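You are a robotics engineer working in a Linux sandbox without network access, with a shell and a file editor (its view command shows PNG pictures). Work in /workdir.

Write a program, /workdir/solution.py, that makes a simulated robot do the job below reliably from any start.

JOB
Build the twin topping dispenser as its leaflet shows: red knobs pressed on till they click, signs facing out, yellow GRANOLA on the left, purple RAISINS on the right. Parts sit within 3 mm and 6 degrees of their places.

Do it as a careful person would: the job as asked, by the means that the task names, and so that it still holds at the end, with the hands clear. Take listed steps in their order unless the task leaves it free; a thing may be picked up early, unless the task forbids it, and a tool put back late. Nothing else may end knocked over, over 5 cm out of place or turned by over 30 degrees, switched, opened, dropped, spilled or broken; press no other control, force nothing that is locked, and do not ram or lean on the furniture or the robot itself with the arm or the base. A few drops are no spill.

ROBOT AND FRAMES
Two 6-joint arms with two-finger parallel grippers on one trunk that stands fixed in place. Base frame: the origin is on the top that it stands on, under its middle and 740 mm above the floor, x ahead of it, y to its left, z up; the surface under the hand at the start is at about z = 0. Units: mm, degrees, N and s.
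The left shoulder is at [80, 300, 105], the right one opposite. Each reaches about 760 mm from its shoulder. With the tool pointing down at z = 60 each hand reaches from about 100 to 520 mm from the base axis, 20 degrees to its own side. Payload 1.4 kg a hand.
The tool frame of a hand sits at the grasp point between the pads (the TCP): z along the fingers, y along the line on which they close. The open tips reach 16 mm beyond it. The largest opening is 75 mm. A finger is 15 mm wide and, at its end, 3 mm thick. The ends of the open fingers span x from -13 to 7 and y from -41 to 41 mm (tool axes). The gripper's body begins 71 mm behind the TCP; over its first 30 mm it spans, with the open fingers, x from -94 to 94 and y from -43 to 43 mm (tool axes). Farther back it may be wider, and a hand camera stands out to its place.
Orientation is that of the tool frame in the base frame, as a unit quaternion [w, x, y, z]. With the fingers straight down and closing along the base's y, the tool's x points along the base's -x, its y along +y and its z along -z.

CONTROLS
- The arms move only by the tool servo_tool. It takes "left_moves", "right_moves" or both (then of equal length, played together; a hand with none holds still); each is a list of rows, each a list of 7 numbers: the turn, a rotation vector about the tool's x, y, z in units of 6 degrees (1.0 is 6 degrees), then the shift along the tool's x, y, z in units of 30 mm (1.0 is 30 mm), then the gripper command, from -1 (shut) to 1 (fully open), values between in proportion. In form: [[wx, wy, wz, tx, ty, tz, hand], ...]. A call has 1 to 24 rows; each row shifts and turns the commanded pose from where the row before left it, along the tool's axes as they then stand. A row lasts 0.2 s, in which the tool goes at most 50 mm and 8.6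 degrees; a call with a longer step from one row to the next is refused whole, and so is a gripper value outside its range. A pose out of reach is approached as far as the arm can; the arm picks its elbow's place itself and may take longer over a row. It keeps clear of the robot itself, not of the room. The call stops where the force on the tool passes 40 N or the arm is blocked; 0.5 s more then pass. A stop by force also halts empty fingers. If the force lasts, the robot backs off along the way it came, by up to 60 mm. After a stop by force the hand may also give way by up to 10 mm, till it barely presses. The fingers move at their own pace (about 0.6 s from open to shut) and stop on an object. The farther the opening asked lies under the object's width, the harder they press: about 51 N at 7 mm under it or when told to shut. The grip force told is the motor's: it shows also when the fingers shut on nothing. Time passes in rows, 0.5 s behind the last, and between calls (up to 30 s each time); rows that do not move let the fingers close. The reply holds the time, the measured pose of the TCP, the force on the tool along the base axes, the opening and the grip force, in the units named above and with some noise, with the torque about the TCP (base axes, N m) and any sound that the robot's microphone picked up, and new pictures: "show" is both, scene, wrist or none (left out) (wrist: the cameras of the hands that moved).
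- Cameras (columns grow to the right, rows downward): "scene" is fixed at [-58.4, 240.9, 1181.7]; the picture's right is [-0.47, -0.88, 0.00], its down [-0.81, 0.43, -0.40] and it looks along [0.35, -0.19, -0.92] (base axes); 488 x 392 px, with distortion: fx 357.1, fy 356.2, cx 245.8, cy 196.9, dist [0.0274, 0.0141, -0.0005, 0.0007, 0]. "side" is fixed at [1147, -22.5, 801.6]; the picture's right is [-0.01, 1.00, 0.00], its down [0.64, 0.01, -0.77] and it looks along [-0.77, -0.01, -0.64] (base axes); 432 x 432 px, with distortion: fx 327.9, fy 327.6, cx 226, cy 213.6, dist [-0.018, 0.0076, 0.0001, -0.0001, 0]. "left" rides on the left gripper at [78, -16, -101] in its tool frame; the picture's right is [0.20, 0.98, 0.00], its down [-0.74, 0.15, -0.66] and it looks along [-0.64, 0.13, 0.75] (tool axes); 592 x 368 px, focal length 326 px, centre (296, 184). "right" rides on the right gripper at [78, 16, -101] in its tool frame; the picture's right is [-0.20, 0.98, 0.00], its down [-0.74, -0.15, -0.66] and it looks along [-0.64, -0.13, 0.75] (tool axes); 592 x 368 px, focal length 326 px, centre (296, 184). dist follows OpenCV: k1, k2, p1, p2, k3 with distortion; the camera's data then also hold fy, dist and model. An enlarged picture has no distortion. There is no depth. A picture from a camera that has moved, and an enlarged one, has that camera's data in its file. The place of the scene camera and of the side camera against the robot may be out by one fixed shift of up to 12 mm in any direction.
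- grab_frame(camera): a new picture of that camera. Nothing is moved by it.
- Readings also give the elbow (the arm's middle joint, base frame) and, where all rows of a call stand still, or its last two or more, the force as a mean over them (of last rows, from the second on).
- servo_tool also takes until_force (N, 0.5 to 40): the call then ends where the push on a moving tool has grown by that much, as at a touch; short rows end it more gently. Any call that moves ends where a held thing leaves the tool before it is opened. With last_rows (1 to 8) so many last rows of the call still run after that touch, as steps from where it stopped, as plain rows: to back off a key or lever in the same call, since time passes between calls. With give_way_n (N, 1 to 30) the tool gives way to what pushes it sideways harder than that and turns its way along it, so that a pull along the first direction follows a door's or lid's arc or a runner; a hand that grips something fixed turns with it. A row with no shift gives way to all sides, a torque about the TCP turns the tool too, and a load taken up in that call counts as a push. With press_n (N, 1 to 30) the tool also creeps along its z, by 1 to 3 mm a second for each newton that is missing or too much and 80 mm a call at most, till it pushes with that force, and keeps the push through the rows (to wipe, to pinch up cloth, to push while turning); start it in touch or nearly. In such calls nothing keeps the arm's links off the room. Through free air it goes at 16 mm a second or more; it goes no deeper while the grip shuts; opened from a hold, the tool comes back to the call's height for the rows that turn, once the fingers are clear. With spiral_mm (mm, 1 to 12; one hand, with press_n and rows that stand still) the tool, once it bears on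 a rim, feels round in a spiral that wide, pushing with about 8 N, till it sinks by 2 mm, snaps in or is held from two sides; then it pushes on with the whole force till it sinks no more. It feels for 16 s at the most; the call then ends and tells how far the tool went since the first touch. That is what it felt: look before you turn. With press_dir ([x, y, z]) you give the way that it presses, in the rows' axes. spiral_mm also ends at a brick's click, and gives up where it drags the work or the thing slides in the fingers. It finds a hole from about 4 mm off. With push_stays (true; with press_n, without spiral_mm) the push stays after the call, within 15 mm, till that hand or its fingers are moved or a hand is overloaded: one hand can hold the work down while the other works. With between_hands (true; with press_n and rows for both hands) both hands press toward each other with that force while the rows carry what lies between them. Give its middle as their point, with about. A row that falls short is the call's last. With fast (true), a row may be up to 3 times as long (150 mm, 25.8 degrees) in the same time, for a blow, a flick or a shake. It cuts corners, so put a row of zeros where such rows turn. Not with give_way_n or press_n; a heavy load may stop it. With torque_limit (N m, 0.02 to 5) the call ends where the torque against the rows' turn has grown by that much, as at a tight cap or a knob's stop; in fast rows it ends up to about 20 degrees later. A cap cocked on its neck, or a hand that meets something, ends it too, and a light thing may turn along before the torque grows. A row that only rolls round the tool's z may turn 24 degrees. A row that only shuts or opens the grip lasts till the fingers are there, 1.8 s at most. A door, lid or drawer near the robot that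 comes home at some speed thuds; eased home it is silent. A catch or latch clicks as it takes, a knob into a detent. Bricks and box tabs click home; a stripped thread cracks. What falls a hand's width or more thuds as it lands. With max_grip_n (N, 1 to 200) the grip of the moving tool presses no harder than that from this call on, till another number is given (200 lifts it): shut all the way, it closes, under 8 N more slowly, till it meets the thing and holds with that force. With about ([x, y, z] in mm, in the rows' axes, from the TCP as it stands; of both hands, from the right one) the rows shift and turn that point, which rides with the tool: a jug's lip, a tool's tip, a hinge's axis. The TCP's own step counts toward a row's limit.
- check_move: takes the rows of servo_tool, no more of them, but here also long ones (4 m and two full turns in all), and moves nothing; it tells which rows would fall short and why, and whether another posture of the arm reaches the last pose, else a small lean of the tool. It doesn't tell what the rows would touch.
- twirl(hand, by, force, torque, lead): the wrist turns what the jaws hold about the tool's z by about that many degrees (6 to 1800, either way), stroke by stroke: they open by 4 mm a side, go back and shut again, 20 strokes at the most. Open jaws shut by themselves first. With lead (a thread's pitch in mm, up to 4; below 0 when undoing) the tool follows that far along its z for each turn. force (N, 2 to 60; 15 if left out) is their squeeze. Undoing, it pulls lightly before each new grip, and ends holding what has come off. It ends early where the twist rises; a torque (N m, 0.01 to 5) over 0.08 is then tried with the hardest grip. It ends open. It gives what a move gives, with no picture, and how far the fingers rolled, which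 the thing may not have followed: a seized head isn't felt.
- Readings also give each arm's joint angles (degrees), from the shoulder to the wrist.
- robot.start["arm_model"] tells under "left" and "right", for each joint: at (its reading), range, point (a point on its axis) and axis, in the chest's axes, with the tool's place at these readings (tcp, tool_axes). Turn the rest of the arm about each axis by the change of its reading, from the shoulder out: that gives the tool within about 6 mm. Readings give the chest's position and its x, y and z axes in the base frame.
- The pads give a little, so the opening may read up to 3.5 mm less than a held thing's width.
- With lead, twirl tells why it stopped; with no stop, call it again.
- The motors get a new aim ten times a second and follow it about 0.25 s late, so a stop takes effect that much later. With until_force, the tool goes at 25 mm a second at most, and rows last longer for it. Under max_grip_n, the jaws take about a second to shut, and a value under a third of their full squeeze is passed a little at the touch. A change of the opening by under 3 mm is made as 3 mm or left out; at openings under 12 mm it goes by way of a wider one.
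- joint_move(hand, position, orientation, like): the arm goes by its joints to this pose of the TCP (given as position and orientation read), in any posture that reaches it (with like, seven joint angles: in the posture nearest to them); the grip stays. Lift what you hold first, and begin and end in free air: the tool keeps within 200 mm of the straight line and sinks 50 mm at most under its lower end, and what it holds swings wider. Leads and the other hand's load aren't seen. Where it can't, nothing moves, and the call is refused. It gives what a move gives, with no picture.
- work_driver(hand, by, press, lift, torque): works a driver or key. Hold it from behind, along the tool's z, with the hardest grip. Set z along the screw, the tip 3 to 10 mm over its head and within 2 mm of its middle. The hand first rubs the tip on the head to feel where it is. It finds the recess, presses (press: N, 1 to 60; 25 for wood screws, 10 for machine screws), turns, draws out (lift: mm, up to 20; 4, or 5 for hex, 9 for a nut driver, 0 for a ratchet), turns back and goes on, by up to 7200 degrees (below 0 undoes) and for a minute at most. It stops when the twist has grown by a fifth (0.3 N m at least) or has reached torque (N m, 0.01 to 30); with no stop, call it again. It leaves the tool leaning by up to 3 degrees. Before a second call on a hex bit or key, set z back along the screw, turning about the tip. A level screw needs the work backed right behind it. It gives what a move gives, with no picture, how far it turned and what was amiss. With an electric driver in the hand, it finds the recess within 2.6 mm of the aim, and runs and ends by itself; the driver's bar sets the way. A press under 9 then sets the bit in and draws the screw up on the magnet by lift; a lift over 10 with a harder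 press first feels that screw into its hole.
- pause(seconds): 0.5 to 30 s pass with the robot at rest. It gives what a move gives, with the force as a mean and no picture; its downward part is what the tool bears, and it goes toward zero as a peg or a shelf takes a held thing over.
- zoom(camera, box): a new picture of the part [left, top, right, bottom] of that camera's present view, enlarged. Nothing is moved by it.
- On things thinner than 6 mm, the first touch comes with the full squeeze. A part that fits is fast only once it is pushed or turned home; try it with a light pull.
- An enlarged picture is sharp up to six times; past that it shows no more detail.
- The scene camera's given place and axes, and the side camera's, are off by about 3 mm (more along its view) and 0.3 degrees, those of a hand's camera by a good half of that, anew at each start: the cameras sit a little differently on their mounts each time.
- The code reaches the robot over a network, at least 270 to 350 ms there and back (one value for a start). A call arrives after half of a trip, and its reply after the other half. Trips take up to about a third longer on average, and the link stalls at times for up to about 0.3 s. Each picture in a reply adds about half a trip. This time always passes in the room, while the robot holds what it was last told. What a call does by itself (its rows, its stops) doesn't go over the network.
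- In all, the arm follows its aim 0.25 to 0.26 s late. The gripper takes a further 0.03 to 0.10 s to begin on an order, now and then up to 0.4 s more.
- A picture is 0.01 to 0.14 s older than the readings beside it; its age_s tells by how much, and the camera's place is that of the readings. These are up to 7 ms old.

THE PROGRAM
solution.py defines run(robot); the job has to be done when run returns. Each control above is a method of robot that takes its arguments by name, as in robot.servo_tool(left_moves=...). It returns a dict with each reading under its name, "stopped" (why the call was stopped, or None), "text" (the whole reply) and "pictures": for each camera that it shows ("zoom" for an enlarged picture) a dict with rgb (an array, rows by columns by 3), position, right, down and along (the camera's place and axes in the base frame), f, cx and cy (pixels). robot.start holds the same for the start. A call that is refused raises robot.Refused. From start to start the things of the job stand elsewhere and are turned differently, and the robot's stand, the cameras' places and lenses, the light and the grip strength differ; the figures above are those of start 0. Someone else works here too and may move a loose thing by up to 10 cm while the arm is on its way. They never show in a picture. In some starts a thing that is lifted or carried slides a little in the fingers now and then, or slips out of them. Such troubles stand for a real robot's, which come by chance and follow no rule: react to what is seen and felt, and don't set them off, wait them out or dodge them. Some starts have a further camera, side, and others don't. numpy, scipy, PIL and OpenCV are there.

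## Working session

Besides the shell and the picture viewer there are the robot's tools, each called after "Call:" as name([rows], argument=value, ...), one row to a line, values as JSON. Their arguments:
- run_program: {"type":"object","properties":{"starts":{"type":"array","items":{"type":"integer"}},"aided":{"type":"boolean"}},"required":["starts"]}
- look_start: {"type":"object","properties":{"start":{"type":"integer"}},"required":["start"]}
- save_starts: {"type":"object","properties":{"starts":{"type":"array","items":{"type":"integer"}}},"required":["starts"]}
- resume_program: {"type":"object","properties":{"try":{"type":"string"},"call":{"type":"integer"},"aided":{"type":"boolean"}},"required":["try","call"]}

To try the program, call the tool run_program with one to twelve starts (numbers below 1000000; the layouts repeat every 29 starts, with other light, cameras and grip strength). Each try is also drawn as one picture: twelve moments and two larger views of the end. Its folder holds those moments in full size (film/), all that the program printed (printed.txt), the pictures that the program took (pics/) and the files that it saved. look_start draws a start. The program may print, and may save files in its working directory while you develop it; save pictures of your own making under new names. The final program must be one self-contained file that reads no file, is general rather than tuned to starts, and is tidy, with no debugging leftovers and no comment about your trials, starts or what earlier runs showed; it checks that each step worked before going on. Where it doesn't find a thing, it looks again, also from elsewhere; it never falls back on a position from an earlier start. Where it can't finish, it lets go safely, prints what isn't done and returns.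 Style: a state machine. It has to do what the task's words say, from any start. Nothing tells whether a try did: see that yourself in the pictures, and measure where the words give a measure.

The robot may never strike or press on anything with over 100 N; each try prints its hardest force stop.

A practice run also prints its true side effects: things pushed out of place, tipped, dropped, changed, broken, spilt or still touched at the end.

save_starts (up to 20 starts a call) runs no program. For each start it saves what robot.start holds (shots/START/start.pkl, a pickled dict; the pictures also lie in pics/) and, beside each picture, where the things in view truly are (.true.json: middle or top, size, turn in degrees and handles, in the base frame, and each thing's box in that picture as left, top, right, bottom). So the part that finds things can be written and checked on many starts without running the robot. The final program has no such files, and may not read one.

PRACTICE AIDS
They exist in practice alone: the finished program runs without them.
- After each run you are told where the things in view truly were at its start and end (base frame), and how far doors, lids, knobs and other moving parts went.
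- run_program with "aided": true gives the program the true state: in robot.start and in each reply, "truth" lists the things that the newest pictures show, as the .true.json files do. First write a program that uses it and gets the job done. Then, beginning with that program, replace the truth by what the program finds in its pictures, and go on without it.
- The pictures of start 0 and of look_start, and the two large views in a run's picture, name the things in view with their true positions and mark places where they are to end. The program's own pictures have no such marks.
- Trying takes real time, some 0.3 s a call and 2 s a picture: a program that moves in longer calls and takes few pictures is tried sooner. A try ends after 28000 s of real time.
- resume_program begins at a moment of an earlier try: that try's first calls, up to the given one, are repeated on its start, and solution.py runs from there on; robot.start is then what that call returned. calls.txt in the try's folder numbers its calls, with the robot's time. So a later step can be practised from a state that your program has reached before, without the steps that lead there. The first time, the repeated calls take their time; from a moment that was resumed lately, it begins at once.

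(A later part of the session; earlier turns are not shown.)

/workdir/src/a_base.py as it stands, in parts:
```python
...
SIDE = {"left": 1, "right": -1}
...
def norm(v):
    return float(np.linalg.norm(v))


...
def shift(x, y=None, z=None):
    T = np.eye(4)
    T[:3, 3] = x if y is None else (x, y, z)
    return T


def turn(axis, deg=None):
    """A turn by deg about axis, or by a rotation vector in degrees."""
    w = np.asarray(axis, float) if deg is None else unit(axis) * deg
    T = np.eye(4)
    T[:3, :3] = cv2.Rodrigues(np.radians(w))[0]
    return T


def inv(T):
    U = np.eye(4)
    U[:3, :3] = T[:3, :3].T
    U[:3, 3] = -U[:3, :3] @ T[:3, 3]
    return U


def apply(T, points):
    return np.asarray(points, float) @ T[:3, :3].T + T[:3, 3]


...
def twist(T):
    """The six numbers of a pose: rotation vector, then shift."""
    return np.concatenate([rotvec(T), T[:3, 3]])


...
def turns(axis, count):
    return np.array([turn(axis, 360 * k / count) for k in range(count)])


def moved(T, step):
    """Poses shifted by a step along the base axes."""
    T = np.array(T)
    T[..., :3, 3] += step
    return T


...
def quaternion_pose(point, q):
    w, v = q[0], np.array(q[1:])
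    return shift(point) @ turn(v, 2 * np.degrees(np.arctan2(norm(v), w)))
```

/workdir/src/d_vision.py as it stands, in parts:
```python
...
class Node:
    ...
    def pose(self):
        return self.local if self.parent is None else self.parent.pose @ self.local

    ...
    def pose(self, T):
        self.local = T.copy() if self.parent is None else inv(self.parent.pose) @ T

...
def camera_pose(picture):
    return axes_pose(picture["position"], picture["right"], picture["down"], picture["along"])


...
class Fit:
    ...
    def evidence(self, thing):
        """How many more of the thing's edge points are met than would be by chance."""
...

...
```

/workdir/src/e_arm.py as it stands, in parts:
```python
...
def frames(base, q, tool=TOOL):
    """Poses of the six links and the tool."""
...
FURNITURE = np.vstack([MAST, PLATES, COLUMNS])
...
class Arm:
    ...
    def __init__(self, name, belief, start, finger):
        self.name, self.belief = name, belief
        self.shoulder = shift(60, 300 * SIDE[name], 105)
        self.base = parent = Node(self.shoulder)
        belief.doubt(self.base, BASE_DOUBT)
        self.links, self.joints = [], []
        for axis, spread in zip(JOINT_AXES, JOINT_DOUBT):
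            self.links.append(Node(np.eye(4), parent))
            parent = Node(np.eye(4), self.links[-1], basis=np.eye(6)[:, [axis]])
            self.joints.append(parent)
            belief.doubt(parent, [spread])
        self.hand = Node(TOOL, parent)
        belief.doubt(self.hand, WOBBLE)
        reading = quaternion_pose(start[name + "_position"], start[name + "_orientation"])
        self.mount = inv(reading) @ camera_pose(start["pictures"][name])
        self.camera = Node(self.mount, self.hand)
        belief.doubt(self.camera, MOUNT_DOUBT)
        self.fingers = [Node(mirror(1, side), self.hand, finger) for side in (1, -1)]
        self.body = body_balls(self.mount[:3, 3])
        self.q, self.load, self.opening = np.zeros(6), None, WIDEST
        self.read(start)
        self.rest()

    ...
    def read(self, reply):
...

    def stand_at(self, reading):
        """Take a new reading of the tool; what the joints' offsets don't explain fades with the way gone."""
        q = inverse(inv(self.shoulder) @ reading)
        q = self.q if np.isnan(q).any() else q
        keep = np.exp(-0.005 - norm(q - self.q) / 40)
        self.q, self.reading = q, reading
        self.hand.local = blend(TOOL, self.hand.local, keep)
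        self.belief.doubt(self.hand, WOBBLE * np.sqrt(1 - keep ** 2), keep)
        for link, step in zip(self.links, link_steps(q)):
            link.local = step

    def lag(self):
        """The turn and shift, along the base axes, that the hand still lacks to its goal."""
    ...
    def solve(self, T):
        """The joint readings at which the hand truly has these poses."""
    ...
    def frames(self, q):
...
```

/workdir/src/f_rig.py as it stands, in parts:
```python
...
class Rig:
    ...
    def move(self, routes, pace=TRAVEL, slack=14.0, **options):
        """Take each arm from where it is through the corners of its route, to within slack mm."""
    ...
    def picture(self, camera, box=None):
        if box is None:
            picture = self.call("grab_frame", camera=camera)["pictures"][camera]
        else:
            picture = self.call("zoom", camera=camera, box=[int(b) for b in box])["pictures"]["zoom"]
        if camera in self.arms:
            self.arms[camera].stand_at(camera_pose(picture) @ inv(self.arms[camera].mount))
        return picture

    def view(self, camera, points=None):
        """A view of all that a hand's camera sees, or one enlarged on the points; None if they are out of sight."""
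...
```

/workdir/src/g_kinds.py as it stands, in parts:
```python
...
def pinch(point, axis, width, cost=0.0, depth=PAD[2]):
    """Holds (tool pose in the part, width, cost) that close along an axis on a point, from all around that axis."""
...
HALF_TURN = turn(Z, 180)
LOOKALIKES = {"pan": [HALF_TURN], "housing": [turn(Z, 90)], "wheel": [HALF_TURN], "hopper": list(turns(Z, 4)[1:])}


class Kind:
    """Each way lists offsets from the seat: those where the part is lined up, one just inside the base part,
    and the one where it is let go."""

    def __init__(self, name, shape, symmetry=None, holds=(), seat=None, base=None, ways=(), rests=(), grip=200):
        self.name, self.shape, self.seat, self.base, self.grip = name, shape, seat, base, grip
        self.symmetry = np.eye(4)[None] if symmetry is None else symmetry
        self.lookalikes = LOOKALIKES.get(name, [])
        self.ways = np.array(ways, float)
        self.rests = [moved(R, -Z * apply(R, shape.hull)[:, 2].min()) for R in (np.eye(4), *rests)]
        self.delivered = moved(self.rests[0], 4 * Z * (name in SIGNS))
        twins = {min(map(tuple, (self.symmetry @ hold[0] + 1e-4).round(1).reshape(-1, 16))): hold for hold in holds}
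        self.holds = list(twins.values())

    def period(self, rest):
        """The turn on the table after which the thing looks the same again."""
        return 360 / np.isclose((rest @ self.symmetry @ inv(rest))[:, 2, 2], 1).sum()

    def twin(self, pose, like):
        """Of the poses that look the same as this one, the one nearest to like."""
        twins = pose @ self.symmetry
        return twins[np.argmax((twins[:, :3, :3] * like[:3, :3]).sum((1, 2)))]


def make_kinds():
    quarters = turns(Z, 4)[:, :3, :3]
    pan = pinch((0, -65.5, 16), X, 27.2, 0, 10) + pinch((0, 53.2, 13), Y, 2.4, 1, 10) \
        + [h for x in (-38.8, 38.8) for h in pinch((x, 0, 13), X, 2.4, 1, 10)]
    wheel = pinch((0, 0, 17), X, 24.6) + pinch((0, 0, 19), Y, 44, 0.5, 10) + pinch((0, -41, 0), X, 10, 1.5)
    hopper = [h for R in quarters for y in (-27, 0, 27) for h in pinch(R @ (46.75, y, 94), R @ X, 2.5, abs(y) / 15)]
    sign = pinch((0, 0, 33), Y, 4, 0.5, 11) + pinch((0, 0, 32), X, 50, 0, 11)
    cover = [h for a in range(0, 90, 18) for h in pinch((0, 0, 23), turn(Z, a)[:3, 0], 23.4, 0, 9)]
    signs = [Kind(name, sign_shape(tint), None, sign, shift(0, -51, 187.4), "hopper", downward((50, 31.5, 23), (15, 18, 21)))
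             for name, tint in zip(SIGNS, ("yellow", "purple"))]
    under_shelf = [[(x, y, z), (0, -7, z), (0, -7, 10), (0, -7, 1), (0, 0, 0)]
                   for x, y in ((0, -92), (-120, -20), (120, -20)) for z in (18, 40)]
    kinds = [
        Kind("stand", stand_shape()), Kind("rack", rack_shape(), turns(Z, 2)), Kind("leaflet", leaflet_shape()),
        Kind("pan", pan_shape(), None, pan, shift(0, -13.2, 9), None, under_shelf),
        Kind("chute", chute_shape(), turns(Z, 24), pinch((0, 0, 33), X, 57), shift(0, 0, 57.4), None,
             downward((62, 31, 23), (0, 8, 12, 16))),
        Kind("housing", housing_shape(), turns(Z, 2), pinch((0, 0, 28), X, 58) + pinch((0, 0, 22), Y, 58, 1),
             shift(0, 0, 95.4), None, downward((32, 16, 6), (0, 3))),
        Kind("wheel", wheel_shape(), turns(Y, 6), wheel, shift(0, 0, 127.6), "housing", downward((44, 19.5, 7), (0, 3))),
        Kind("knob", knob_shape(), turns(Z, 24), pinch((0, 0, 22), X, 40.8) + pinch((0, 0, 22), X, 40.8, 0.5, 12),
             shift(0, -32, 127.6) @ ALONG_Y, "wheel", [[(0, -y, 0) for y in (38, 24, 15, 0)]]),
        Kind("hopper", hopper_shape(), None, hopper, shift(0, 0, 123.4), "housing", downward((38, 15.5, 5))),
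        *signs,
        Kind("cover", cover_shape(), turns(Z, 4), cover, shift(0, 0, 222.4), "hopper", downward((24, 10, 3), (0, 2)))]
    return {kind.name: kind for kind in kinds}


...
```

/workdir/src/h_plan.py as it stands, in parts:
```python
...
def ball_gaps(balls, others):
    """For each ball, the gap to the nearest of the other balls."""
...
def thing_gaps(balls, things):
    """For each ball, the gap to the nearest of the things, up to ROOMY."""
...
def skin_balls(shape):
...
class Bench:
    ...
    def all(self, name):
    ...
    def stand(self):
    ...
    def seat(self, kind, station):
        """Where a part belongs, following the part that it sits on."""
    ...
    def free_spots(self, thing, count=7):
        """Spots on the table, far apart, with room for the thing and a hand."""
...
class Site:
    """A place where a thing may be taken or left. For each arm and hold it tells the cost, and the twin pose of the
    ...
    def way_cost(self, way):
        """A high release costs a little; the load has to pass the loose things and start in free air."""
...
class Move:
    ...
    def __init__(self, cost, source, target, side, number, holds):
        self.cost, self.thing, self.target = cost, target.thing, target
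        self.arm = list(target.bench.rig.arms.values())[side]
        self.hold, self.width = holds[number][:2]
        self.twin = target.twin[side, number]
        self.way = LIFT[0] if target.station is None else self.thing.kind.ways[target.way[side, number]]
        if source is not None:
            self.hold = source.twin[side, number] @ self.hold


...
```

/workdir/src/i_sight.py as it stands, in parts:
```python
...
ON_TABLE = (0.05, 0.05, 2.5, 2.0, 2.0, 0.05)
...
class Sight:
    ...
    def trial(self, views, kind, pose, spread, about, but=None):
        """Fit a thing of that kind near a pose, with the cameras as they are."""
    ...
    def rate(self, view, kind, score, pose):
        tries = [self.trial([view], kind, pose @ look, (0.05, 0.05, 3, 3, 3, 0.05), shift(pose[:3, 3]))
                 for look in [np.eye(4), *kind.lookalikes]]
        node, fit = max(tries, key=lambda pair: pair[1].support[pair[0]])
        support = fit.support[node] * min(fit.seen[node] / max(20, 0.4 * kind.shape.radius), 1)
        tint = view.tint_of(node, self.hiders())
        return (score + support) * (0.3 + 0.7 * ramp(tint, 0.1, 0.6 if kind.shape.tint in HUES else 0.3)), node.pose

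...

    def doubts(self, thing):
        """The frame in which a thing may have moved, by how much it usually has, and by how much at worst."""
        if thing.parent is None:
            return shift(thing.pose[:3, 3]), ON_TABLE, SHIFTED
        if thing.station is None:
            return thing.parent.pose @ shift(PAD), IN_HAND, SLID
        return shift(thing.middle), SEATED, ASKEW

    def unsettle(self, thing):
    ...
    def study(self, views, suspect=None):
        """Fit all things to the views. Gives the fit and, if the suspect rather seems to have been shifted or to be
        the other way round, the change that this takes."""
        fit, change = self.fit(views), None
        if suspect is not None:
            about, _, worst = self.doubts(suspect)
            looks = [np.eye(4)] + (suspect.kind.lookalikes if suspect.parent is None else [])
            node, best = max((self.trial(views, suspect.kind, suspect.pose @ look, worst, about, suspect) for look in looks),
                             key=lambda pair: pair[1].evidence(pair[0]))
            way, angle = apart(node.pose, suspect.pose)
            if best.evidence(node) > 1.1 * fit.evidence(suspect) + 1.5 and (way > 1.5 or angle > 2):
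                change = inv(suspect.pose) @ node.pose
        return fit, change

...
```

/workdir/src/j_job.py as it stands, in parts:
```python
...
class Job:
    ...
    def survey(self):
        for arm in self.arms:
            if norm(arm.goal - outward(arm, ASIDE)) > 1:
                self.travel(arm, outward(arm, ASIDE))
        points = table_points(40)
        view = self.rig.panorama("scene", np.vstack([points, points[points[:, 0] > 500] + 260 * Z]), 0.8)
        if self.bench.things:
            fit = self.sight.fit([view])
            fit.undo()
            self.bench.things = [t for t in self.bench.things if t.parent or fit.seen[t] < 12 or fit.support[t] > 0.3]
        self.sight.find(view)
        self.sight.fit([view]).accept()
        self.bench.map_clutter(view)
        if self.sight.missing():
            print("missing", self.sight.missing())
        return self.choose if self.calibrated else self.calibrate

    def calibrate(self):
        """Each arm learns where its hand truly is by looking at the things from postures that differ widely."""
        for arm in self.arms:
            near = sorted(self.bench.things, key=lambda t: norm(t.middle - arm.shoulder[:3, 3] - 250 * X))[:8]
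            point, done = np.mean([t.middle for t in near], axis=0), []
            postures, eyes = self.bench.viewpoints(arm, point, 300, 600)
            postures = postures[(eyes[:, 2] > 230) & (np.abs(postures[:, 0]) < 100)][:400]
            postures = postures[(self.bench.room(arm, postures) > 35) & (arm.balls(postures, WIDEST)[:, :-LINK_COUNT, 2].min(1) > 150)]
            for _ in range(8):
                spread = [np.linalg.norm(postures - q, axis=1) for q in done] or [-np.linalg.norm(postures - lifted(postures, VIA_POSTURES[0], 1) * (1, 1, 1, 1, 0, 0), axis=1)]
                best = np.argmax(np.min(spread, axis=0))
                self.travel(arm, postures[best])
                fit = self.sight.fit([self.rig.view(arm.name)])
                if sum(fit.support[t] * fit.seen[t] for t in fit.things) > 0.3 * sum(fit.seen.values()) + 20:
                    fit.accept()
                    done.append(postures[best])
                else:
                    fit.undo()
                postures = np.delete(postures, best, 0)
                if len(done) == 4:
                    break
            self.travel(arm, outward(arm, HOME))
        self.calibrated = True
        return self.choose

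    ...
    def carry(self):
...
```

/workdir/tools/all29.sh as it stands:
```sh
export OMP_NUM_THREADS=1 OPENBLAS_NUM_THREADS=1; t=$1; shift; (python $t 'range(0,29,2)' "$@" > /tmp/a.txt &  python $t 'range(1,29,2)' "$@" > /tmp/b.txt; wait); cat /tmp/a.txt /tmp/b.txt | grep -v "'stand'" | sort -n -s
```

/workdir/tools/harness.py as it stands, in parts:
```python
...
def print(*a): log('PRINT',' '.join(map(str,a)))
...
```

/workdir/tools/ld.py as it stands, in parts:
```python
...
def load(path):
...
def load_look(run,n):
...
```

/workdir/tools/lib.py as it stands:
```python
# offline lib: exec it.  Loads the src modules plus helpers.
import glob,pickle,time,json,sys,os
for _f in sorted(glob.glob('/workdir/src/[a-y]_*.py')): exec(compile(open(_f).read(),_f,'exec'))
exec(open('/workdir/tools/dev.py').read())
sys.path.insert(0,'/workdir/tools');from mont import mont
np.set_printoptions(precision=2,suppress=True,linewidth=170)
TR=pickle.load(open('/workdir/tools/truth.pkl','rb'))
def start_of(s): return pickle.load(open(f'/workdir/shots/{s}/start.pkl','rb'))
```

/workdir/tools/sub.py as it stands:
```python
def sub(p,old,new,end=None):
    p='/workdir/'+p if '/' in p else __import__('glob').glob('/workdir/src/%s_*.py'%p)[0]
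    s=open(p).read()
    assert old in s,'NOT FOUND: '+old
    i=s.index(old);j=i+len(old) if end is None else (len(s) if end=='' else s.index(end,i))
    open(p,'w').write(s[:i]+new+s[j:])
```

View /workdir/v/a.png

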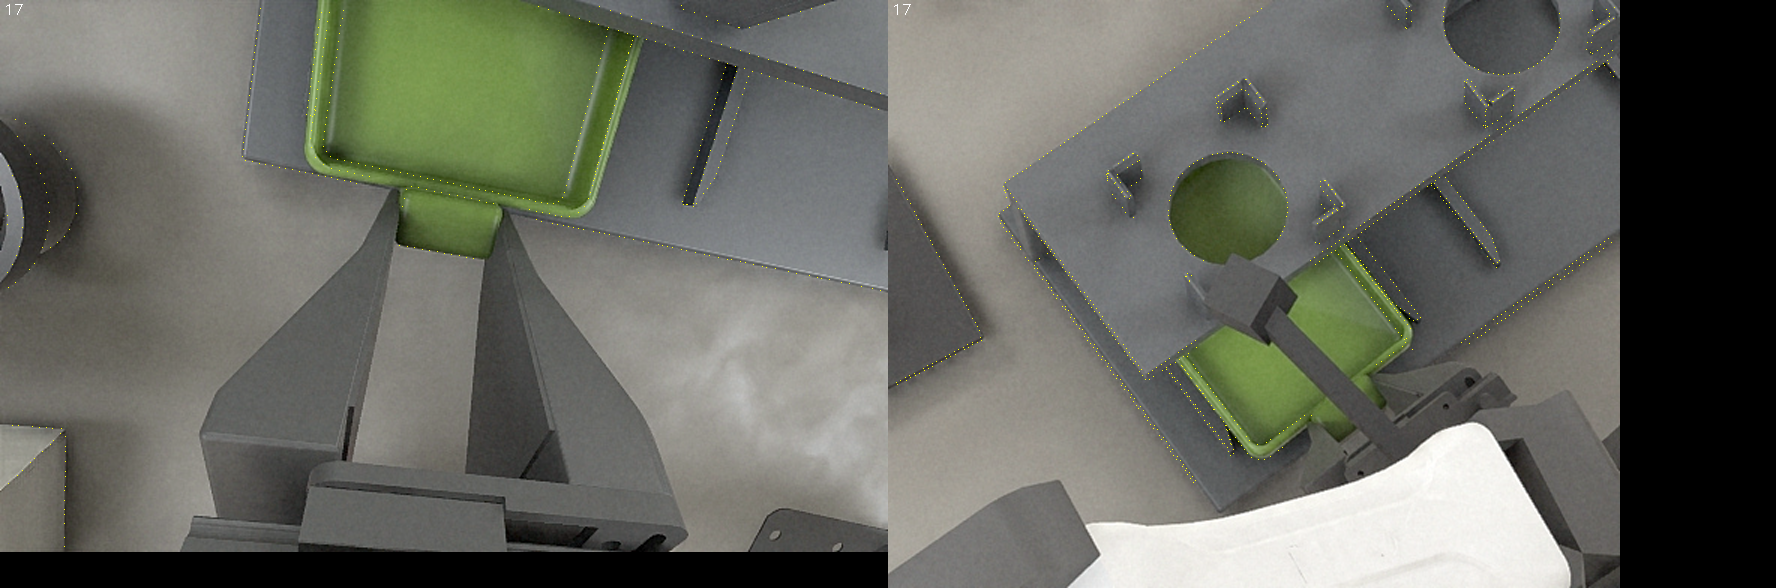

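```bash
cd /workdir; cat > tools/t9.py <<'E'
exec(open('/workdir/tools/ld.py').read())
for n in sys.argv[2:]:
    job,views,sus=load_look(sys.argv[1],n);arm=job.move.arm;st=job.bench.stand
    L=sus.local[:3,:3]
    print(n,'lag',arm.lag().round(1),'goal-q',(arm.goal-arm.q).round(2),'orth',np.abs(L@L.T-np.eye(3)).max(),np.abs(arm.hand.pose[:3,:3]@arm.hand.pose[:3,:3].T-np.eye(3)).max(), twist(inv(arm.hand.pose)@arm.frames(arm.q)[6]).round(2),twist(inv(arm.hand.pose)@arm.frames(arm.solve(arm.hand.pose))[6]).round(2))
E
python tools/t9.py 017_start7 13 14 15 16 17 18; python - <<'E'
import pickle
M=pickle.load(open('/workdir/runs/017_start7/moves.pkl','rb'))
import numpy as np
np.set_printoptions(precision=2,suppress=True,linewidth=170)
for m in M[-14:]: print(m[1],m[3],m[3]-m[4],m[5]-m[3],m[6],m[7][3:])
E
```

```text
13 lag [ 0.2 -0.  -0.  -0.6 -2.3  0.6] goal-q [-0.11  0.55 -0.82  0.5   0.04 -0.08] orth 3.885780586188048e-15 1.1102230246251565e-15 [ 0.  0.  0. -0. -0. -0.] [ 0.  0.  0.  0. -0. -0.]
14 lag [ 0.8  0.2 -0.2 -0.7 -1.6 -1. ] goal-q [-0.04  0.87 -0.94  0.83 -0.21  0.16] orth 3.885780586188048e-15 5.551115123125783e-16 [ 0.  0.  0. -0. -0. -0.] [ 0.  0.  0. -0. -0.  0.]
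15 lag [ 0.1 -0.   0.1 -0.5 -2.7 -0.5] goal-q [-0.09  0.7  -0.76  0.23  0.02 -0.18] orth 3.774758283725532e-15 1.7763568394002505e-15 [ 0.  0.  0. -0.  0. -0.] [ 0.  0.  0. -0. -0.  0.]
16 lag [ 0.3  0.  -0.1  0.1 -2.4 -0.2] goal-q [ 0.03  0.62 -0.73  0.31 -0.02  0.18] orth 3.774758283725532e-15 6.661338147750939e-16 [ 0.  0.  0. -0.  0. -0.] [ 0.  0.  0.  0. -0.  0.]
17 lag [-0.   0.1  0.1 -0.3 -2.6  0. ] goal-q [-0.01  0.56 -0.74  0.23 -0.05 -0.1 ] orth 3.774758283725532e-15 1.5543122344752192e-15 [ 0.  0.  0.  0. -0.  0.] [ 0.  0.  0.  0. -0. -0.]
18 lag [-0.1  0.1  0.2  0.4 -2.5  0.2] goal-q [ 0.14  0.45 -0.68  0.13 -0.13 -0.09] orth 3.774758283725532e-15 2.220446049250313e-15 [ 0.  0.  0. -0.  0. -0.] [ 0.  0.  0.  0. -0. -0.]
1 [-92.24  13.65 113.83  52.51  28.26  80.15] [-0.17 -0.31 -0.01  0.16  0.01 -0.07] [ 0.19  0.23 -0.23 -0.04  0.37  0.26] [ 0.45  1.   -1.    1.    1.   -0.32] [ 1.1  -0.82  0.14]
3 [-92.    14.27 114.93  50.53  28.14  80.31] [-0.19  0.05 -0.2   0.12  0.31 -0.02] [ 0.26  0.23  0.37 -0.64  0.01  0.47] [ 1.  1.  1. -1. -1.  1.] [ 1.1  -0.82  0.14]
1 [-92.    14.27 114.93  50.53  28.14  80.31] [ 0.11 -0.11  0.05 -0.05 -0.03 -0.17] [-0.1   0.25 -0.34 -0.09  0.54  0.39] [-1.    1.   -1.    0.61  1.    0.52] [ 0.91 -1.35  0.79]
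1 [-92.    14.27 114.93  50.53  28.14  80.31] [-0.15 -0.11  0.03  0.24 -0.04 -0.02] [ 0.22 -0.23 -0.13 -0.3   0.41  0.05] [ 1.   -0.78 -0.38  0.01  0.39 -1.  ] [ 1.2  -1.17  0.94]
1 [-91.89  14.19 114.97  50.42  28.04  80.37] [-0.12 -0.17  0.04  0.01  0.34 -0.15] [ 0.21  0.2  -0.31  0.    0.16  0.05] [ 0.94  1.   -1.    1.   -1.   -1.  ] [ 1.2  -1.17  0.94]
1 [-91.89  14.19 114.97  50.42  28.04  80.37] [ 0.14 -0.02  0.02 -0.21  0.09 -0.09] [-0.11 -0.37 -0.15  0.    0.71 -0.03] [-1.   -1.   -0.52  1.    1.   -1.  ] [ 1.26 -1.19  1.7 ]
1 [-91.89  14.19 114.97  50.42  28.04  80.37] [-0.14  0.13 -0.01  0.44 -0.23  0.26] [ 0.23 -0.38 -0.05 -0.73  0.76 -0.07] [ 1.   -1.   -0.24 -1.    1.   -1.  ] [ 1.75 -1.38  1.8 ]
1 [-91.87  14.14 114.95  50.41  27.9   80.42] [-0.09  0.04 -0.04  0.29 -0.21  0.15] [ 0.15  0.09 -0.28 -0.11  0.4   0.24] [ 0.45  1.   -1.    1.   -1.    1.  ] [ 1.75 -1.38  1.8 ]
1 [-91.87  14.14 114.95  50.41  27.9   80.42] [ 0.18 -0.01  0.05 -0.01 -0.08  0.01] [-0.09  0.12 -0.3   0.05  0.29  0.32] [-1.  1. -1.  1. -1.  1.] [ 1.25 -1.08  1.55]
1 [-91.87  14.14 114.95  50.41  27.9   80.42] [-0.12  0.06 -0.06  0.03 -0.07 -0.16] [ 0.27  0.09 -0.06 -0.02  0.24  0.33] [ 1.    0.89 -0.29  0.82 -1.    1.  ] [ 1.69 -0.77  1.37]
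1 [-91.77  14.03 115.03  50.37  27.77  80.5 ] [-0.3   0.04 -0.   -0.08  0.18 -0.14] [ 0.27  0.11 -0.27  0.04  0.24  0.01] [ 1.  1. -1.  1. -1. -1.] [ 1.69 -0.77  1.37]
1 [-91.77  14.03 115.03  50.37  27.77  80.5 ] [ 0.03 -0.03  0.05  0.11 -0.11  0.16] [-0.15  0.14 -0.27 -0.34  0.7  -0.06] [-1.    1.   -1.   -0.11  1.   -1.  ] [ 1.01 -1.18  1.45]
1 [-91.95  13.96 115.11  50.23  27.7   80.5 ] [-0.04  0.01 -0.07  0.11 -0.04 -0.1 ] [-0.15  0.14 -0.28 -0.01  0.35  0.25] [-1.    1.   -1.    1.   -0.92  1.  ] [ 1.01 -1.18  1.45]
1 [-91.96  13.84 115.19  50.13  27.6   80.63] [ 0.11 -0.17 -0.02  0.11 -0.14 -0.17] [-0.15  0.14 -0.28 -0.01  0.34  0.26] [-1.  1. -1.  1. -1.  1.] [ 1.01 -1.18  1.45]
```

```bash
cd /workdir; sed -n '97,101p' runs/017_start7/calls.txt | cut -c1-300; ls runs/017_start7/pics | tail -4; cat > /tmp/t.py <<'E'
exec(open('/workdir/tools/lib.py').read())
for f in sorted(glob.glob('runs/017*/pano.pkl')):
    st=pickle.load(open(f,'rb'))['start']
    for h in SIDE:
        R=quaternion_pose(st[h+'_position'],st[h+'_orientation']);print(f[5:15],h,st[h+'_position'],st[h+'_orientation'],twist(inv(R)@camera_pose(st['pictures'][h])))
print({k:v for k,v in st['pictures']['left'].items() if k!='rgb'})
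E
python /tmp/t.py
```

```text
97 176.9 s zoom
98 178.3 s servo_tool
99 178.6 s grab_frame
100 179.1 s zoom
120_left.json
120_left.png
121_zoom.json
121_zoom.png
017_start0 left [397.1, 296.1, 111.8] [-0.01, 0.0, 1.0, -0.003] [ -34.18  -28.04   74.72   76.05  -15.91 -101.51]
017_start0 right [399.2, -296.6, 118.3] [-0.013, 0.001, 1.0, 0.003] [ -29.35  -36.33   96.81   77.81   15.97 -102.12]
017_start3 left [397.8, 296.8, 113.3] [-0.01, -0.001, 1.0, -0.001] [ -34.38  -27.92   74.69   78.66  -15.15 -100.92]
017_start3 right [398.5, -296.4, 119.8] [-0.014, -0.002, 1.0, 0.003] [ -29.38  -36.13   96.92   77.52   16.12 -101.77]
017_start5 left [398.3, 296.7, 125.5] [-0.007, -0.002, 1.0, -0.002] [ -34.41  -27.97   74.75   76.79  -16.5  -101.27]
017_start5 right [397.7, -296.6, 125.6] [-0.009, 0.0, 1.0, 0.002] [ -29.6   -36.24   96.8    78.14   15.91 -101.65]
017_start6 left [388.6, 219.4, 124.3] [-0.009, 0.001, 1.0, -0.003] [ -34.39  -27.87   74.65   77.31  -14.97 -101.34]
017_start6 right [397.5, -296.7, 122.3] [-0.012, 0.001, 1.0, 0.003] [ -29.42  -36.14   96.84   77.6    16.26 -101.77]
017_start7 left [398.7, 296.3, 118.6] [-0.008, 0.0, 1.0, -0.003] [ -34.31  -27.98   74.63   77.73  -14.61 -101.08]
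017_start7 right [394.3, -296.1, 125.7] [-0.018, 0.0, 1.0, 0.003] [ -29.5   -36.16   96.88   77.41   15.82 -101.69]
{'position': array([322.6, 282.3, 221. ]), 'right': array([-0.2 ,  0.98, -0.  ]), 'down': array([0.75, 0.16, 0.64]), 'along': array([ 0.63,  0.13, -0.77]), 'f': 326.5, 'cx': 296.0, 'cy': 184.0, 'age_s': 0.043}
```

```bash
cd /workdir; cat > /tmp/t.py <<'E'
exec(open('/workdir/tools/lib.py').read())
for run in ('017_start7','017_start0'):
  M=pickle.load(open(f'runs/{run}/moves.pkl','rb'));st=pickle.load(open(f'runs/{run}/pano.pkl','rb'))['start']
  for h in SIDE:
    mount=inv(quaternion_pose(st[h+'_position'],st[h+'_orientation']))@camera_pose(st['pictures'][h])
    m=[x for x in M if x[0]==h];last=None
    for a,b in zip(m,m[1:]):
        if norm(a[4]-b[2])>0.15 and (last is None or norm(last-a[4])>25):
            last=a[4];sh=shift(60,300*SIDE[h],105)
            R=frames(sh,a[4])[6];C=frames(sh,b[2])[6]@mount
            N=R@shift(78,-16*SIDE[h],-101)
            print(run,h,a[4].round(),'mount',twist(inv(R)@C).round(1),'base d',(C[:3,3]-N[:3,3]).round(1))
E
python /tmp/t.py
```

```text
017_start7 left [ 12. -10.  99.  74. -36. 108.] mount [ -34.3  -28.1   74.6   78.7  -15.7 -101.8] base d [0.2 1.  0.4]
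017_start7 left [  26.  -22.  116.   78.  -44. -112.] mount [ -34.6  -27.8   74.6   76.9  -17.6 -100.6] base d [ 0.8  1.4 -1.2]
017_start7 left [ -65.    9.   84.   75.   35. -104.] mount [ -34.4  -27.8   74.7   76.4  -15.5 -101.1] base d [0.6 1.4 0.7]
017_start7 left [ 60. -15.  67.  55.   0.  -0.] mount [ -34.7  -28.2   74.5   76.5  -14.  -101.7] base d [-1.8  0.8  1.6]
017_start7 left [-44.  -9. 124.  61.  16.  64.] mount [ -34.3  -28.    74.7   79.2  -16.4 -101.1] base d [-0.1  1.2  0.2]
017_start7 left [-87.  29.  71.  72.  -2.  80.] mount [ -34.4  -27.8   74.7   77.6  -17.4 -101.6] base d [-0.6  1.4  0.4]
017_start7 left [-87.  11. 113.  54.  18.  88.] mount [ -34.4  -28.    74.6   77.8  -17.7 -101.1] base d [-0.4  1.7 -0. ]
017_start7 right [-135.   13.   33.   11.    0.    0.] mount [ -29.8  -36.2   96.9   76.8   15.4 -101.3] base d [0.2 1.1 0.9]
017_start7 right [  -6.  -40.  124.   51.   17. -107.] mount [ -29.5  -36.3   96.8   77.8   15.6 -101.3] base d [-0.   0.2  0.5]
017_start7 right [-60. -44. 139.  61.  65.  60.] mount [ -29.4  -36.3   96.7   78.    16.7 -101.1] base d [ 0.3 -0.4  0.6]
017_start7 right [ 83. -35. 122.  77. -59. -73.] mount [ -29.5  -36.2   96.5   78.8   15.2 -101.5] base d [0.1 0.2 1.2]
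017_start7 right [-60. -14.  68.  55.  -1.  -0.] mount [ -29.6  -36.4   96.8   76.    16.  -102.1] base d [-0.2  0.3  2.3]
017_start0 left [-25. -24. 104.  81. -13.   1.] mount [ -34.2  -28.    74.7   75.9  -15.6 -101. ] base d [ 2.  -0.5  0.6]
017_start0 left [ -72.  -22.  100.   75.   40. -111.] mount [ -34.3  -27.9   74.7   77.3  -17.2 -100.2] base d [ 1.5 -0.3  0.5]
017_start0 left [-53. -40. 128.  66.  26. 106.] mount [ -34.4  -27.9   74.5   79.6  -16.2 -100.4] base d [1.4 0.9 0.3]
017_start0 left [  28.  -20.  113.   75.  -40. -103.] mount [ -34.4  -28.    74.6   78.6  -17.6 -100.3] base d [ 1.9  0.2 -0. ]
017_start0 left [ 60. -14.  67.  55.   0.  -0.] mount [ -34.4  -28.1   74.7   75.7  -15.6 -101.9] base d [-0.4  0.1  2.4]
017_start0 left [ -7. -29. 137.  34.   9. -10.] mount [ -34.2  -28.1   74.7   76.5  -16.5 -100. ] base d [ 1.9 -0.3  0.2]
017_start0 left [-76.  -9. 125.  45.  25. -83.] mount [ -34.2  -27.9   74.7   76.   -16.4 -100.3] base d [ 2.1 -0.1  0.4]
017_start0 left [-60.  -6. 130.  33.  29. -46.] mount [ -34.3  -28.1   74.6   76.1  -16.  -100. ] base d [ 2.1 -0.3  0.3]
017_start0 left [  9. -26. 148.  14. -62.  91.] mount [ -34.3  -28.    74.7   78.3  -15.3 -100.6] base d [ 0.8 -0.   0.1]
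017_start0 left [ 59. -15.  68.  55.   1.  -2.] mount [ -34.2  -28.    74.8   76.   -15.9 -101.4] base d [-0.   0.3  2.1]
017_start0 right [-135.   12.   35.   10.    0.    0.] mount [ -29.2  -36.3   96.7   78.3   15.2 -101.8] base d [-0.2  0.9 -0.7]
017_start0 right [32.  2. 83. 81.  1. 19.] mount [ -29.4  -36.3   96.8   77.7   16.1 -101.5] base d [0.2 0.1 0.5]
017_start0 right [ -47.  -29.  114.   79.   37. -111.] mount [ -29.4  -36.3   96.8   77.5   15.8 -101.6] base d [-0.1  0.1  0.8]
017_start0 right [-63. -33. 116.  76.  46. 100.] mount [ -29.5  -36.2   96.7   78.    16.1 -101.8] base d [-0.5 -0.2  0.6]
017_start0 right [  65.   -5.   92.   79.  -42. -111.] mount [ -29.4  -36.1   96.8   77.8   16.2 -102.4] base d [-1.1 -0.1  0.9]
017_start0 right [-60. -15.  67.  55.  -0.   0.] mount [ -29.5  -36.6   96.8   77.7   16.2 -102. ] base d [-0.3  0.8  0.6]
017_start0 right [ -7.  -8. 121.  47.  51. -80.] mount [ -29.6  -36.2   96.9   77.2   16.6 -100.9] base d [-0.5  0.7  0.5]
017_start0 right [ -5.  -6. 121.  46.  32. -43.] mount [ -29.4  -36.2   96.9   77.1   15.1 -101.3] base d [ 1.1 -0.3  0.6]
017_start0 right [  2.   3. 118.  44. -24.  65.] mount [ -29.6  -36.3   96.8   77.5   16.1 -101.5] base d [ 0.1 -0.1  0.7]
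017_start0 right [ 71.  23.  87.  60. -25.  76.] mount [ -29.4  -36.2   96.8   77.3   15.7 -101.8] base d [ 0.2 -0.4  1. ]
017_start0 right [ 61.  -1. 117.  50. -23.  66.] mount [ -29.6  -36.3   96.7   78.    16.  -101.7] base d [-0.3  0.   0.6]
017_start0 right [66. 32. 64. 51.  5. -5.] mount [ -29.4  -36.2   96.9   77.5   16.5 -101.7] base d [-0.5  0.2  0.8]
017_start0 right [ 50.  20.  59.  62.  16. -30.] mount [ -29.5  -36.1   96.8   77.5   15.8 -101.6] base d [0.1 0.  0.8]
```

```bash
cd /workdir; cat > /tmp/t.py <<'E'
exec(open('/workdir/tools/lib.py').read())
for h in SIDE:
    A=[]
    for s in range(29):
        st=start_of(s);A.append(twist(inv(quaternion_pose(st[h+'_position'],st[h+'_orientation']))@camera_pose(st['pictures'][h])))
    A=np.array(A);print(h,A.mean(0),A.std(0),np.ptp(A,axis=0))
print(repr(st['pictures']['left']['right'].tolist()), st['pictures']['left']['position'].tolist())
print([round(start_of(s)['pictures']['left']['f']) for s in range(29)])
E
python /tmp/t.py
```

```text
left [ -34.37  -27.96   74.67   77.89  -16.07 -101.18] [0.08 0.08 0.06 1.06 0.95 0.24] [0.39 0.34 0.26 3.49 3.59 1.19]
right [ -29.49  -36.25   96.79   77.71   16.11 -101.74] [0.09 0.09 0.07 0.21 0.24 0.19] [0.34 0.4  0.27 0.88 0.9  0.76]
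[-0.2036, 0.9791, -0.0023] [320.6, 279.7, 215.0]
[326, 326, 326, 326, 326, 326, 326, 326, 326, 326, 326, 326, 326, 326, 326, 326, 326, 326, 326, 326, 326, 326, 326, 326, 326, 326, 326, 326, 326]
```

```bash
cd /workdir; cat > /tmp/e.py <<'E'
exec(open('/workdir/tools/sub.py').read())
sub('e','''        self.mount = inv(reading) @ camera_pose(start["pictures"][name])
''','''        camera = camera_pose(start["pictures"][name])
        self.picture_bias = camera[:3, 3] - apply(reading, (78, -16 * SIDE[name], -101))
        self.mount = inv(reading) @ moved(camera, -self.picture_bias)
''')
sub('e','''    def stand_at(self, reading):''','''    def read_picture(self, picture):
        self.stand_at(moved(camera_pose(picture), -self.picture_bias) @ inv(self.mount))

    def stand_at(self, reading):''')
sub('f','self.arms[camera].stand_at(camera_pose(picture) @ inv(self.arms[camera].mount))','self.arms[camera].read_picture(picture)')
sub('h','''            self.hold = source.twin[side, number] @ self.hold''','''            self.hold, self.twin = source.twin[side, number] @ self.hold, self.twin @ inv(source.twin[side, number])''')
sub('g','LOOKALIKES = {','''LOOKALIKES = {"stand": [HALF_TURN], "pan": [HALF_TURN], "housing": [turn(Z, 90)], "wheel": [HALF_TURN],
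              "hopper": list(turns(Z, 4)[1:]), "leaflet": [shift(105, 0, 0), shift(-105, 0, 0)]}
''','\n\nclass Kind')
sub('g','self.lookalikes = LOOKALIKES.get(name, [])','self.looks = [np.eye(4)] + LOOKALIKES.get(name, [])')
sub('i','for look in [np.eye(4), *kind.lookalikes]]','for look in kind.looks]')
sub('i','looks = [np.eye(4)] + (suspect.kind.lookalikes if suspect.parent is None else [])','looks = suspect.kind.looks[:None if suspect.parent is None else 1]')
sub('i','    def doubts(self, thing):','''    def audit(self, view, thing):
        """The view's evidence for each way round that a thing on the table might be."""
        trials = [self.trial([view], thing.kind, thing.pose @ look, ON_TABLE, shift(thing.middle), thing)
                  for look in thing.kind.looks]
        return np.array([fit.evidence(node) for node, fit in trials])

    def doubts(self, thing):''')
sub('j','''        for arm in self.arms:
            near = sorted''','''        votes = {thing: np.zeros(len(thing.kind.looks)) for thing in self.bench.things if len(thing.kind.looks) > 1}
        for arm in self.arms:
            near = sorted''')
sub('j','''                fit = self.sight.fit([self.rig.view(arm.name)])
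''','''                view = self.rig.view(arm.name)
                fit = self.sight.fit([view])
''')
sub('j','''                    done.append(postures[best])
''','''                    done.append(postures[best])
                    for thing in votes:
                        votes[thing] += self.sight.audit(view, thing) if fit.seen[thing] > 15 else 0
''')
sub('j','''        self.calibrated = True
''','''        for thing, vote in votes.items():
            print(thing.kind.name, vote.round())
            if vote.max() > 1.1 * vote[0] + 5:
                thing.pose = thing.pose @ thing.kind.looks[vote.argmax()]
                self.sight.unsettle(thing)
        self.calibrated = True
''')
sub('g','''[[(x, y, z), (0, -7, z), (0, -7, 10), (0, -7, 1), (0, 0, 0)]''','''[[(x, y, z), (0, -3, z), (0, -3, 10), (0, -3, 1), (0, 0, 0.5)]''')
E
python /tmp/e.py; cat > /tmp/t.py <<'E'
exec(open('/workdir/tools/ld.py').read())
for p in ('runs/017_start3/job92.pkl','runs/017_start6/job127.pkl'):
    job=load(p);b=job.bench
    th=[t for t in b.all('pan') if t.station is None][0]
    src=Site(b,th,th.kind.holds,th.pose);seat=Site(b,th,th.kind.holds,station=1)
    print(th.pose[:3,3],np.isfinite(src.cost).sum(1),np.isfinite(seat.cost).sum(1),[seat.way_cost(w) for w in th.kind.ways@b.stand.pose[:3,:3].T],b.free_spots(th),len(b.taboo))
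    for w in th.kind.ways@b.stand.pose[:3,:3].T:
        balls = carry(np.array([moved(seat.pose, o) for o in np.linspace(w[0], w[1], 5)]), skin_balls(th.shape))
        print([(t.kind.name,round(thing_gaps(balls,[t]).min())) for t in seat.others if thing_gaps(balls,[t]).min()<6],ball_gaps(balls,FURNITURE).min().round())
E
python /tmp/t.py
```

```text
[387.77 432.72  -0.02] [33  0] [0 0] [inf, np.float64(0.19079054681359592), np.float64(1.6942514335240548), 0.039999999999999994, inf, inf] [array([ 340., -200.]), array([ 340., -300.]), array([ 560., -240.]), array([320., 420.])] 0
[('chute', 2)] 31.0
[] 46.0
[('pan', 1)] 79.0
[] 89.0
[] -14.0
[] -1.0
[350.74 218.05  -0.03] [23  1] [0 0] [inf, 0.03999999999999999, inf, 0.03999999999999999, 0.03999999999999999, 0.03999999999999999] [array([160.,  40.]), array([300., 200.]), array([ 300., -420.]), array([ 220., -480.]), array([ 300., -540.]), array([ 140., -540.])] 0
[('knob', -1)] 54.0
[] 56.0
[('pan', -2)] 129.0
[] 137.0
[] 137.0
[] 138.0
```

```bash
cd /workdir; cat tools/t4.py; OMP_NUM_THREADS=1 python tools/t3.py '[3,6]' pan
```

```text
import sys;A=sys.argv[1:]
__name__='x';exec(open('/workdir/tools/t3.py').read())
src=open('/workdir/src/h_plan.py').read()
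src=src.replace("            keep = (gap > 0.5) & (floor > 1) & fits\n","            keep = (gap > 0.5) & (floor > 1) & fits\n            print('   ',arm.name,part.start,len(keep),'gap',(gap>.5).sum(),'%.1f'%gap.max(initial=-99),'floor',(floor>1).sum(),'fits',fits.sum(),'gap&floor',((gap>.5)&(floor>1)).sum(),'all',keep.sum())\n")
src=src.replace("            slack = np","            dbg(bench,arm,balls,self.others,part)\n            slack = np")
def dbg(bench,arm,balls,others,part):
    if part.start or not len(balls): return
    sl=np.minimum(balls[...,3],12)/2
    G=np.array([(thing_gaps(balls,[t])-sl)[:,0] for t in others]);g=G.min((0,2));fl=(balls[...,2]-balls[...,3]-sl).min((1,2))>1
    for i in np.argsort(-np.where(fl,g,-999))[:3]:
        t,k=np.unravel_index(G[:,i].argmin(),G[:,i].shape);print('        ',others[t].kind.name,'ball',k,balls[i,0,k].round(),'%.1f'%g[i],'body %.0f'%bench.body_gaps(arm,balls[i])[0])
exec(src)
s,name,st=int(A[0]),A[1],int(A[2]);b=bench_of(s)
for step in STEPS:
    if name in step and (st==0 or len(A)>3): break
    for k,n in enumerate(step):
        if name in step and k==st: break
        l=[t for t in b.all(n) if t.station is None] or [Thing(b.kinds[n],np.eye(4))]
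        if l[0] not in b.things: b.things.append(l[0])
        l[0].pose=b.seat(l[0].kind,k);l[0].station=k
    if name in step: break
for th in [t for t in b.all(name) if t.station is None]:
    print('source',th.pose[:3,3]);S=Site(b,th,th.kind.holds,th.pose)
    def show(S):
        for side in range(2):
            i=np.argsort(S.cost[side])[:8];i=i[np.isfinite(S.cost[side,i])]
            print('  ',['%d w%d z%s c%.1f d%d'%(j,th.kind.holds[j][1],(th.kind.holds[j][0][:3,2]*10).round().astype(int).tolist(),S.cost[side,j],S.way[side,j]) for j in i])
    show(S)
print('seat');show(Site(b,th,th.kind.holds,station=st))
{'stand': 0, 'rack': 0, 'leaflet': 0, 'pan': 320, 'chute': 40, 'housing': 80, 'wheel': 200, 'knob': 80, 'hopper': 960, 'granola': 160, 'raisins': 160, 'cover': 200}
 3 pan:ll1d0/XXX         2s
 6 pan:lr0d0/XXX         2s
```

```bash
cd /workdir; python - <<'E'
exec(open('/workdir/tools/sub.py').read())
sub('tools/t4.py','src=src.replace("            keep','''K="            keep = (gap + lenience > 0.5) & (floor + lenience > 1) & (fits | (lenience > 0))\\n"
src=src.replace(K,K+"            print('   ',arm.name,part.start,len(keep),'gap',(gap>.5).sum(),'%.1f'%gap.max(initial=-99),'floor',(floor>1).sum(),'fits',fits.sum(),'gap&floor',((gap>.5)&(floor>1)).sum(),'all',keep.sum())\\n")
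''','src=src.replace("            slack')
E
python tools/t4.py 6 pan 1 | tail -14
```

```text
   ['182 w2 z[0, 3, -10] c0.5 d0', '181 w2 z[0, 2, -10] c0.6 d0', '180 w2 z[0, 0, -10] c0.6 d0', '17 w27 z[0, -5, -9] c0.6 d0', '179 w2 z[0, -2, -10] c0.6 d0', '262 w2 z[0, 3, -10] c0.6 d0', '261 w2 z[0, 2, -10] c0.6 d0', '178 w2 z[0, -3, -10] c0.6 d0']
seat
         stand ball 61 [ 352. -184.   83.   12.] -19.7 body 168
         stand ball 65 [ 339. -168.   84.   17.] -24.0 body 177
         stand ball 65 [ 339. -168.   84.   17.] -24.0 body 177
    left 0 30 gap 0 -19.7 floor 4 fits 9 gap&floor 0 all 0
    left 1 0 gap 0 -99.0 floor 0 fits 0 gap&floor 0 all 0
         stand ball 2 [ 254. -222.   18.    2.] 5.6 body -5
         stand ball 2 [ 254. -222.   18.    2.] 5.6 body -5
         stand ball 2 [ 254. -222.   18.    2.] 5.6 body -5
    right 0 229 gap 0 -2.3 floor 202 fits 163 gap&floor 0 all 0
    right 1 0 gap 0 -99.0 floor 0 fits 0 gap&floor 0 all 0
   []
   []
```

```bash
cd /workdir; python - <<'E'
exec(open('/workdir/tools/sub.py').read())
sub('g','''        + [h for x in (-38.8, 38.8) for h in pinch((x, 0, 13), X, 2.4, 1, 10)]''','''        + [h for x in (-38.8, 38.8) for y in (0, -37) for h in pinch((x, y, 13), X, 2.4, 1 - y / 37, 10)] \\
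        + [h for x in (-24, 24) for h in pinch((x, -53.2, 13), Y, 2.4, 2, 10)]''')
E
time bash tools/all29.sh tools/t3.py
```

```text
 0 pan:l1d0/r2d0 chu:r1/l2 hou:l0/r2 whe:l2d3/r2d3 kno:l0/l0 hop:ll2/r5 gra:rr3d21/r3d21 cov:l14/r0  6s
 1 pan:r4d0/rr3d0 chu:r2/r2 hou:r1/r1 whe:r5d3/r2d3 kno:r0/l16 hop:rr1/r4 gra:XXX/XXX cov:r0/XXX  8s
 2 pan:rr1d0/XXX chu:r2/r2 hou:r1/XXX whe:r2d3/r2d3 kno:r0/l19 hop:r4/rr1 gra:r7d18/rr3d21 cov:r0/r0  9s
 3 pan:ll1d0/XXX chu:r2/r2 hou:l0/l0 whe:l1/l1 kno:l0/XXX hop:l2/rl1 gra:rl3d21/ll3d21 cov:l0/r0  8s
 4 pan:r1d0/XXX chu:rr1/r1 hou:r0/r2 whe:r1d3/r4d3 kno:r2/l18 hop:rr1/r5 gra:rr2d21/rr2d21 cov:r0/r0  7s
 5 pan:ll1d0/rr0d0 chu:r2/r2 hou:l0/r0 whe:l1/r1d3 kno:r1/r1 hop:l1/rr2 gra:r4d21/r6d21 cov:l5/r1  6s
 6 pan:lr0d0/XXX chu:l1/r1 hou:r1/rr0 whe:l2d3/r2d3 kno:r0/l1 hop:lr1/r1 gra:rr2d21/rr2d21 cov:r0/r0  9s
 7 pan:l2d0/r1d0 chu:r2/l2 hou:r1/r0 whe:r1d3/r1d3 kno:r1/r1 hop:l5/r1 gra:r4d21/rr4d21 cov:r1/r0  2s
 8 pan:l5d0/l1d0 chu:r2/r2 hou:r0/r1 whe:l2d3/r1 kno:l0/l1 hop:lr2/rr2 gra:r5d21/r4d21 cov:l2/r1  6s
 9 pan:rr2d0/rr3d0 chu:r1/r1 hou:r2/r0 whe:r3d3/rr1d3 kno:XXX/XXX hop:rrr1/rrr1 gra:rr3d21/rr3d21 cov:r0/r0  18s
10 pan:r3d0/r2d0 chu:r1/r2 hou:l1/r1 whe:r1d3/r2d3 kno:XXX/l1 hop:lr1/rr3 gra:r3d21/l19d21 cov:l16/r1  7s
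11 pan:l2d0/rr2d0 chu:l2/r2 hou:l0/r0 whe:r1d3/r1d3 kno:r1/r1 hop:l2/rr1 gra:r3d21/r3d21 cov:r0/r0  5s
12 pan:lr1d0/r0d0 chu:l2/r2 hou:l1/r0 whe:r1/r1 kno:lr0/lr0 hop:l4/r1 gra:lr2d21/l3d21 cov:l1/r0  5s
13 pan:ll1d0/r1d0 chu:l2/r2 hou:l0/l0 whe:l1d3/r1d3 kno:l0/l1 hop:l3/rl1 gra:r4d21/l4d21 cov:l0/r0  5s
14 pan:rl2d0/ll2d0 chu:l1/l2 hou:l0/ll0 whe:l2d3/ll1d3 kno:XXX/XXX hop:r2/l1 gra:ll3d21/ll3d21 cov:l0/l0  11s
15 pan:l1d0/rl2d0 chu:r2/l1 hou:l0/l0 whe:l1/l1 kno:l0/l2 hop:l4/r2 gra:rl2d21/r4d21 cov:l0/r0  3s
16 pan:rr1d0/lr0d0 chu:l1/ll2 hou:r0/l1 whe:r1/r1 kno:r2/r1 hop:rl1/lr1 gra:rr2d21/r4d21 cov:r0/l5  10s
17 pan:r7d0/ll2d0 chu:l1/r2 hou:r1/l1 whe:r2d3/l2d3 kno:XXX/XXX hop:rr1/ll2 gra:rr4d21/rr3d21 cov:r0/l14  12s
18 pan:l1d0/rr1d0 chu:l1/r1 hou:l0/r4d3 whe:l1d3/r1d3 kno:r1/l1 hop:l4/rr1 gra:r3d21/rr3d21 cov:r2/r0  6s
19 pan:rr3d0/XXX chu:r1/r1 hou:r2/XXX whe:r1d3/r1d3 kno:l18/l19 hop:r2/rr1 gra:rr3d21/rr3d21 cov:r0/r0  9s
20 pan:l1d0/l1d0 chu:l2/r2 hou:l0/l0 whe:l2d3/r1d3 kno:l0/l0 hop:ll1/r2 gra:rl2d21/r3d21 cov:l0/r0  5s
21 pan:l1d0/r5d0 chu:r2/r2 hou:l0/r0 whe:l2d3/r1d3 kno:l0/l0 hop:lr2/r7 gra:ll3d21/r3d21 cov:l0/r0  7s
22 pan:r4d0/ll2d0 chu:l2/r1 hou:r0/l2 whe:r2d3/l2d3 kno:XXX/XXX hop:rr1/l2 gra:rl4d21/ll3d21 cov:r0/l3  7s
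23 pan:l4d0/rr1d0 chu:r1/l2 hou:l0/r0 whe:l1d3/r1 kno:l1/l1 hop:l1/rr2 gra:r3d21/r5d21 cov:l16/r0  6s
24 pan:l2d0/l1d0 chu:r2/l2 hou:r0/l0 whe:r2d3/l1 kno:l1/l1 hop:r1/lr1 gra:rl3d21/rr3d21 cov:r0/l0  5s
25 pan:ll1d0/r2d0 chu:l3/r2 hou:l0/l0 whe:l1d3/r1d3 kno:l0/l1 hop:l1/r1 gra:rl3d21/r3d21 cov:l0/r0  4s
26 pan:l2d0/rr1d0 chu:l2/l2 hou:l0/r0 whe:r1d3/r2d3 kno:r1/r1 hop:l3/rr2 gra:rr3d21/rr4d18 cov:l16/r0  7s
27 pan:rr1d0/rr0d0 chu:r2/r2 hou:r0/r0 whe:r1d3/r1d3 kno:r1/r1 hop:r4/rr1 gra:r4d21/rr3d21 cov:l16/r0  9s
28 pan:l3d0/r4d0 chu:r1/r2 hou:l0/r1 whe:l1/r2d3 kno:l1/l1 hop:lr2/rr2 gra:l3d21/l3d21 cov:l0/r0  6s
real	1m47.927s
user	3m30.215s
sys	0m0.430s
```

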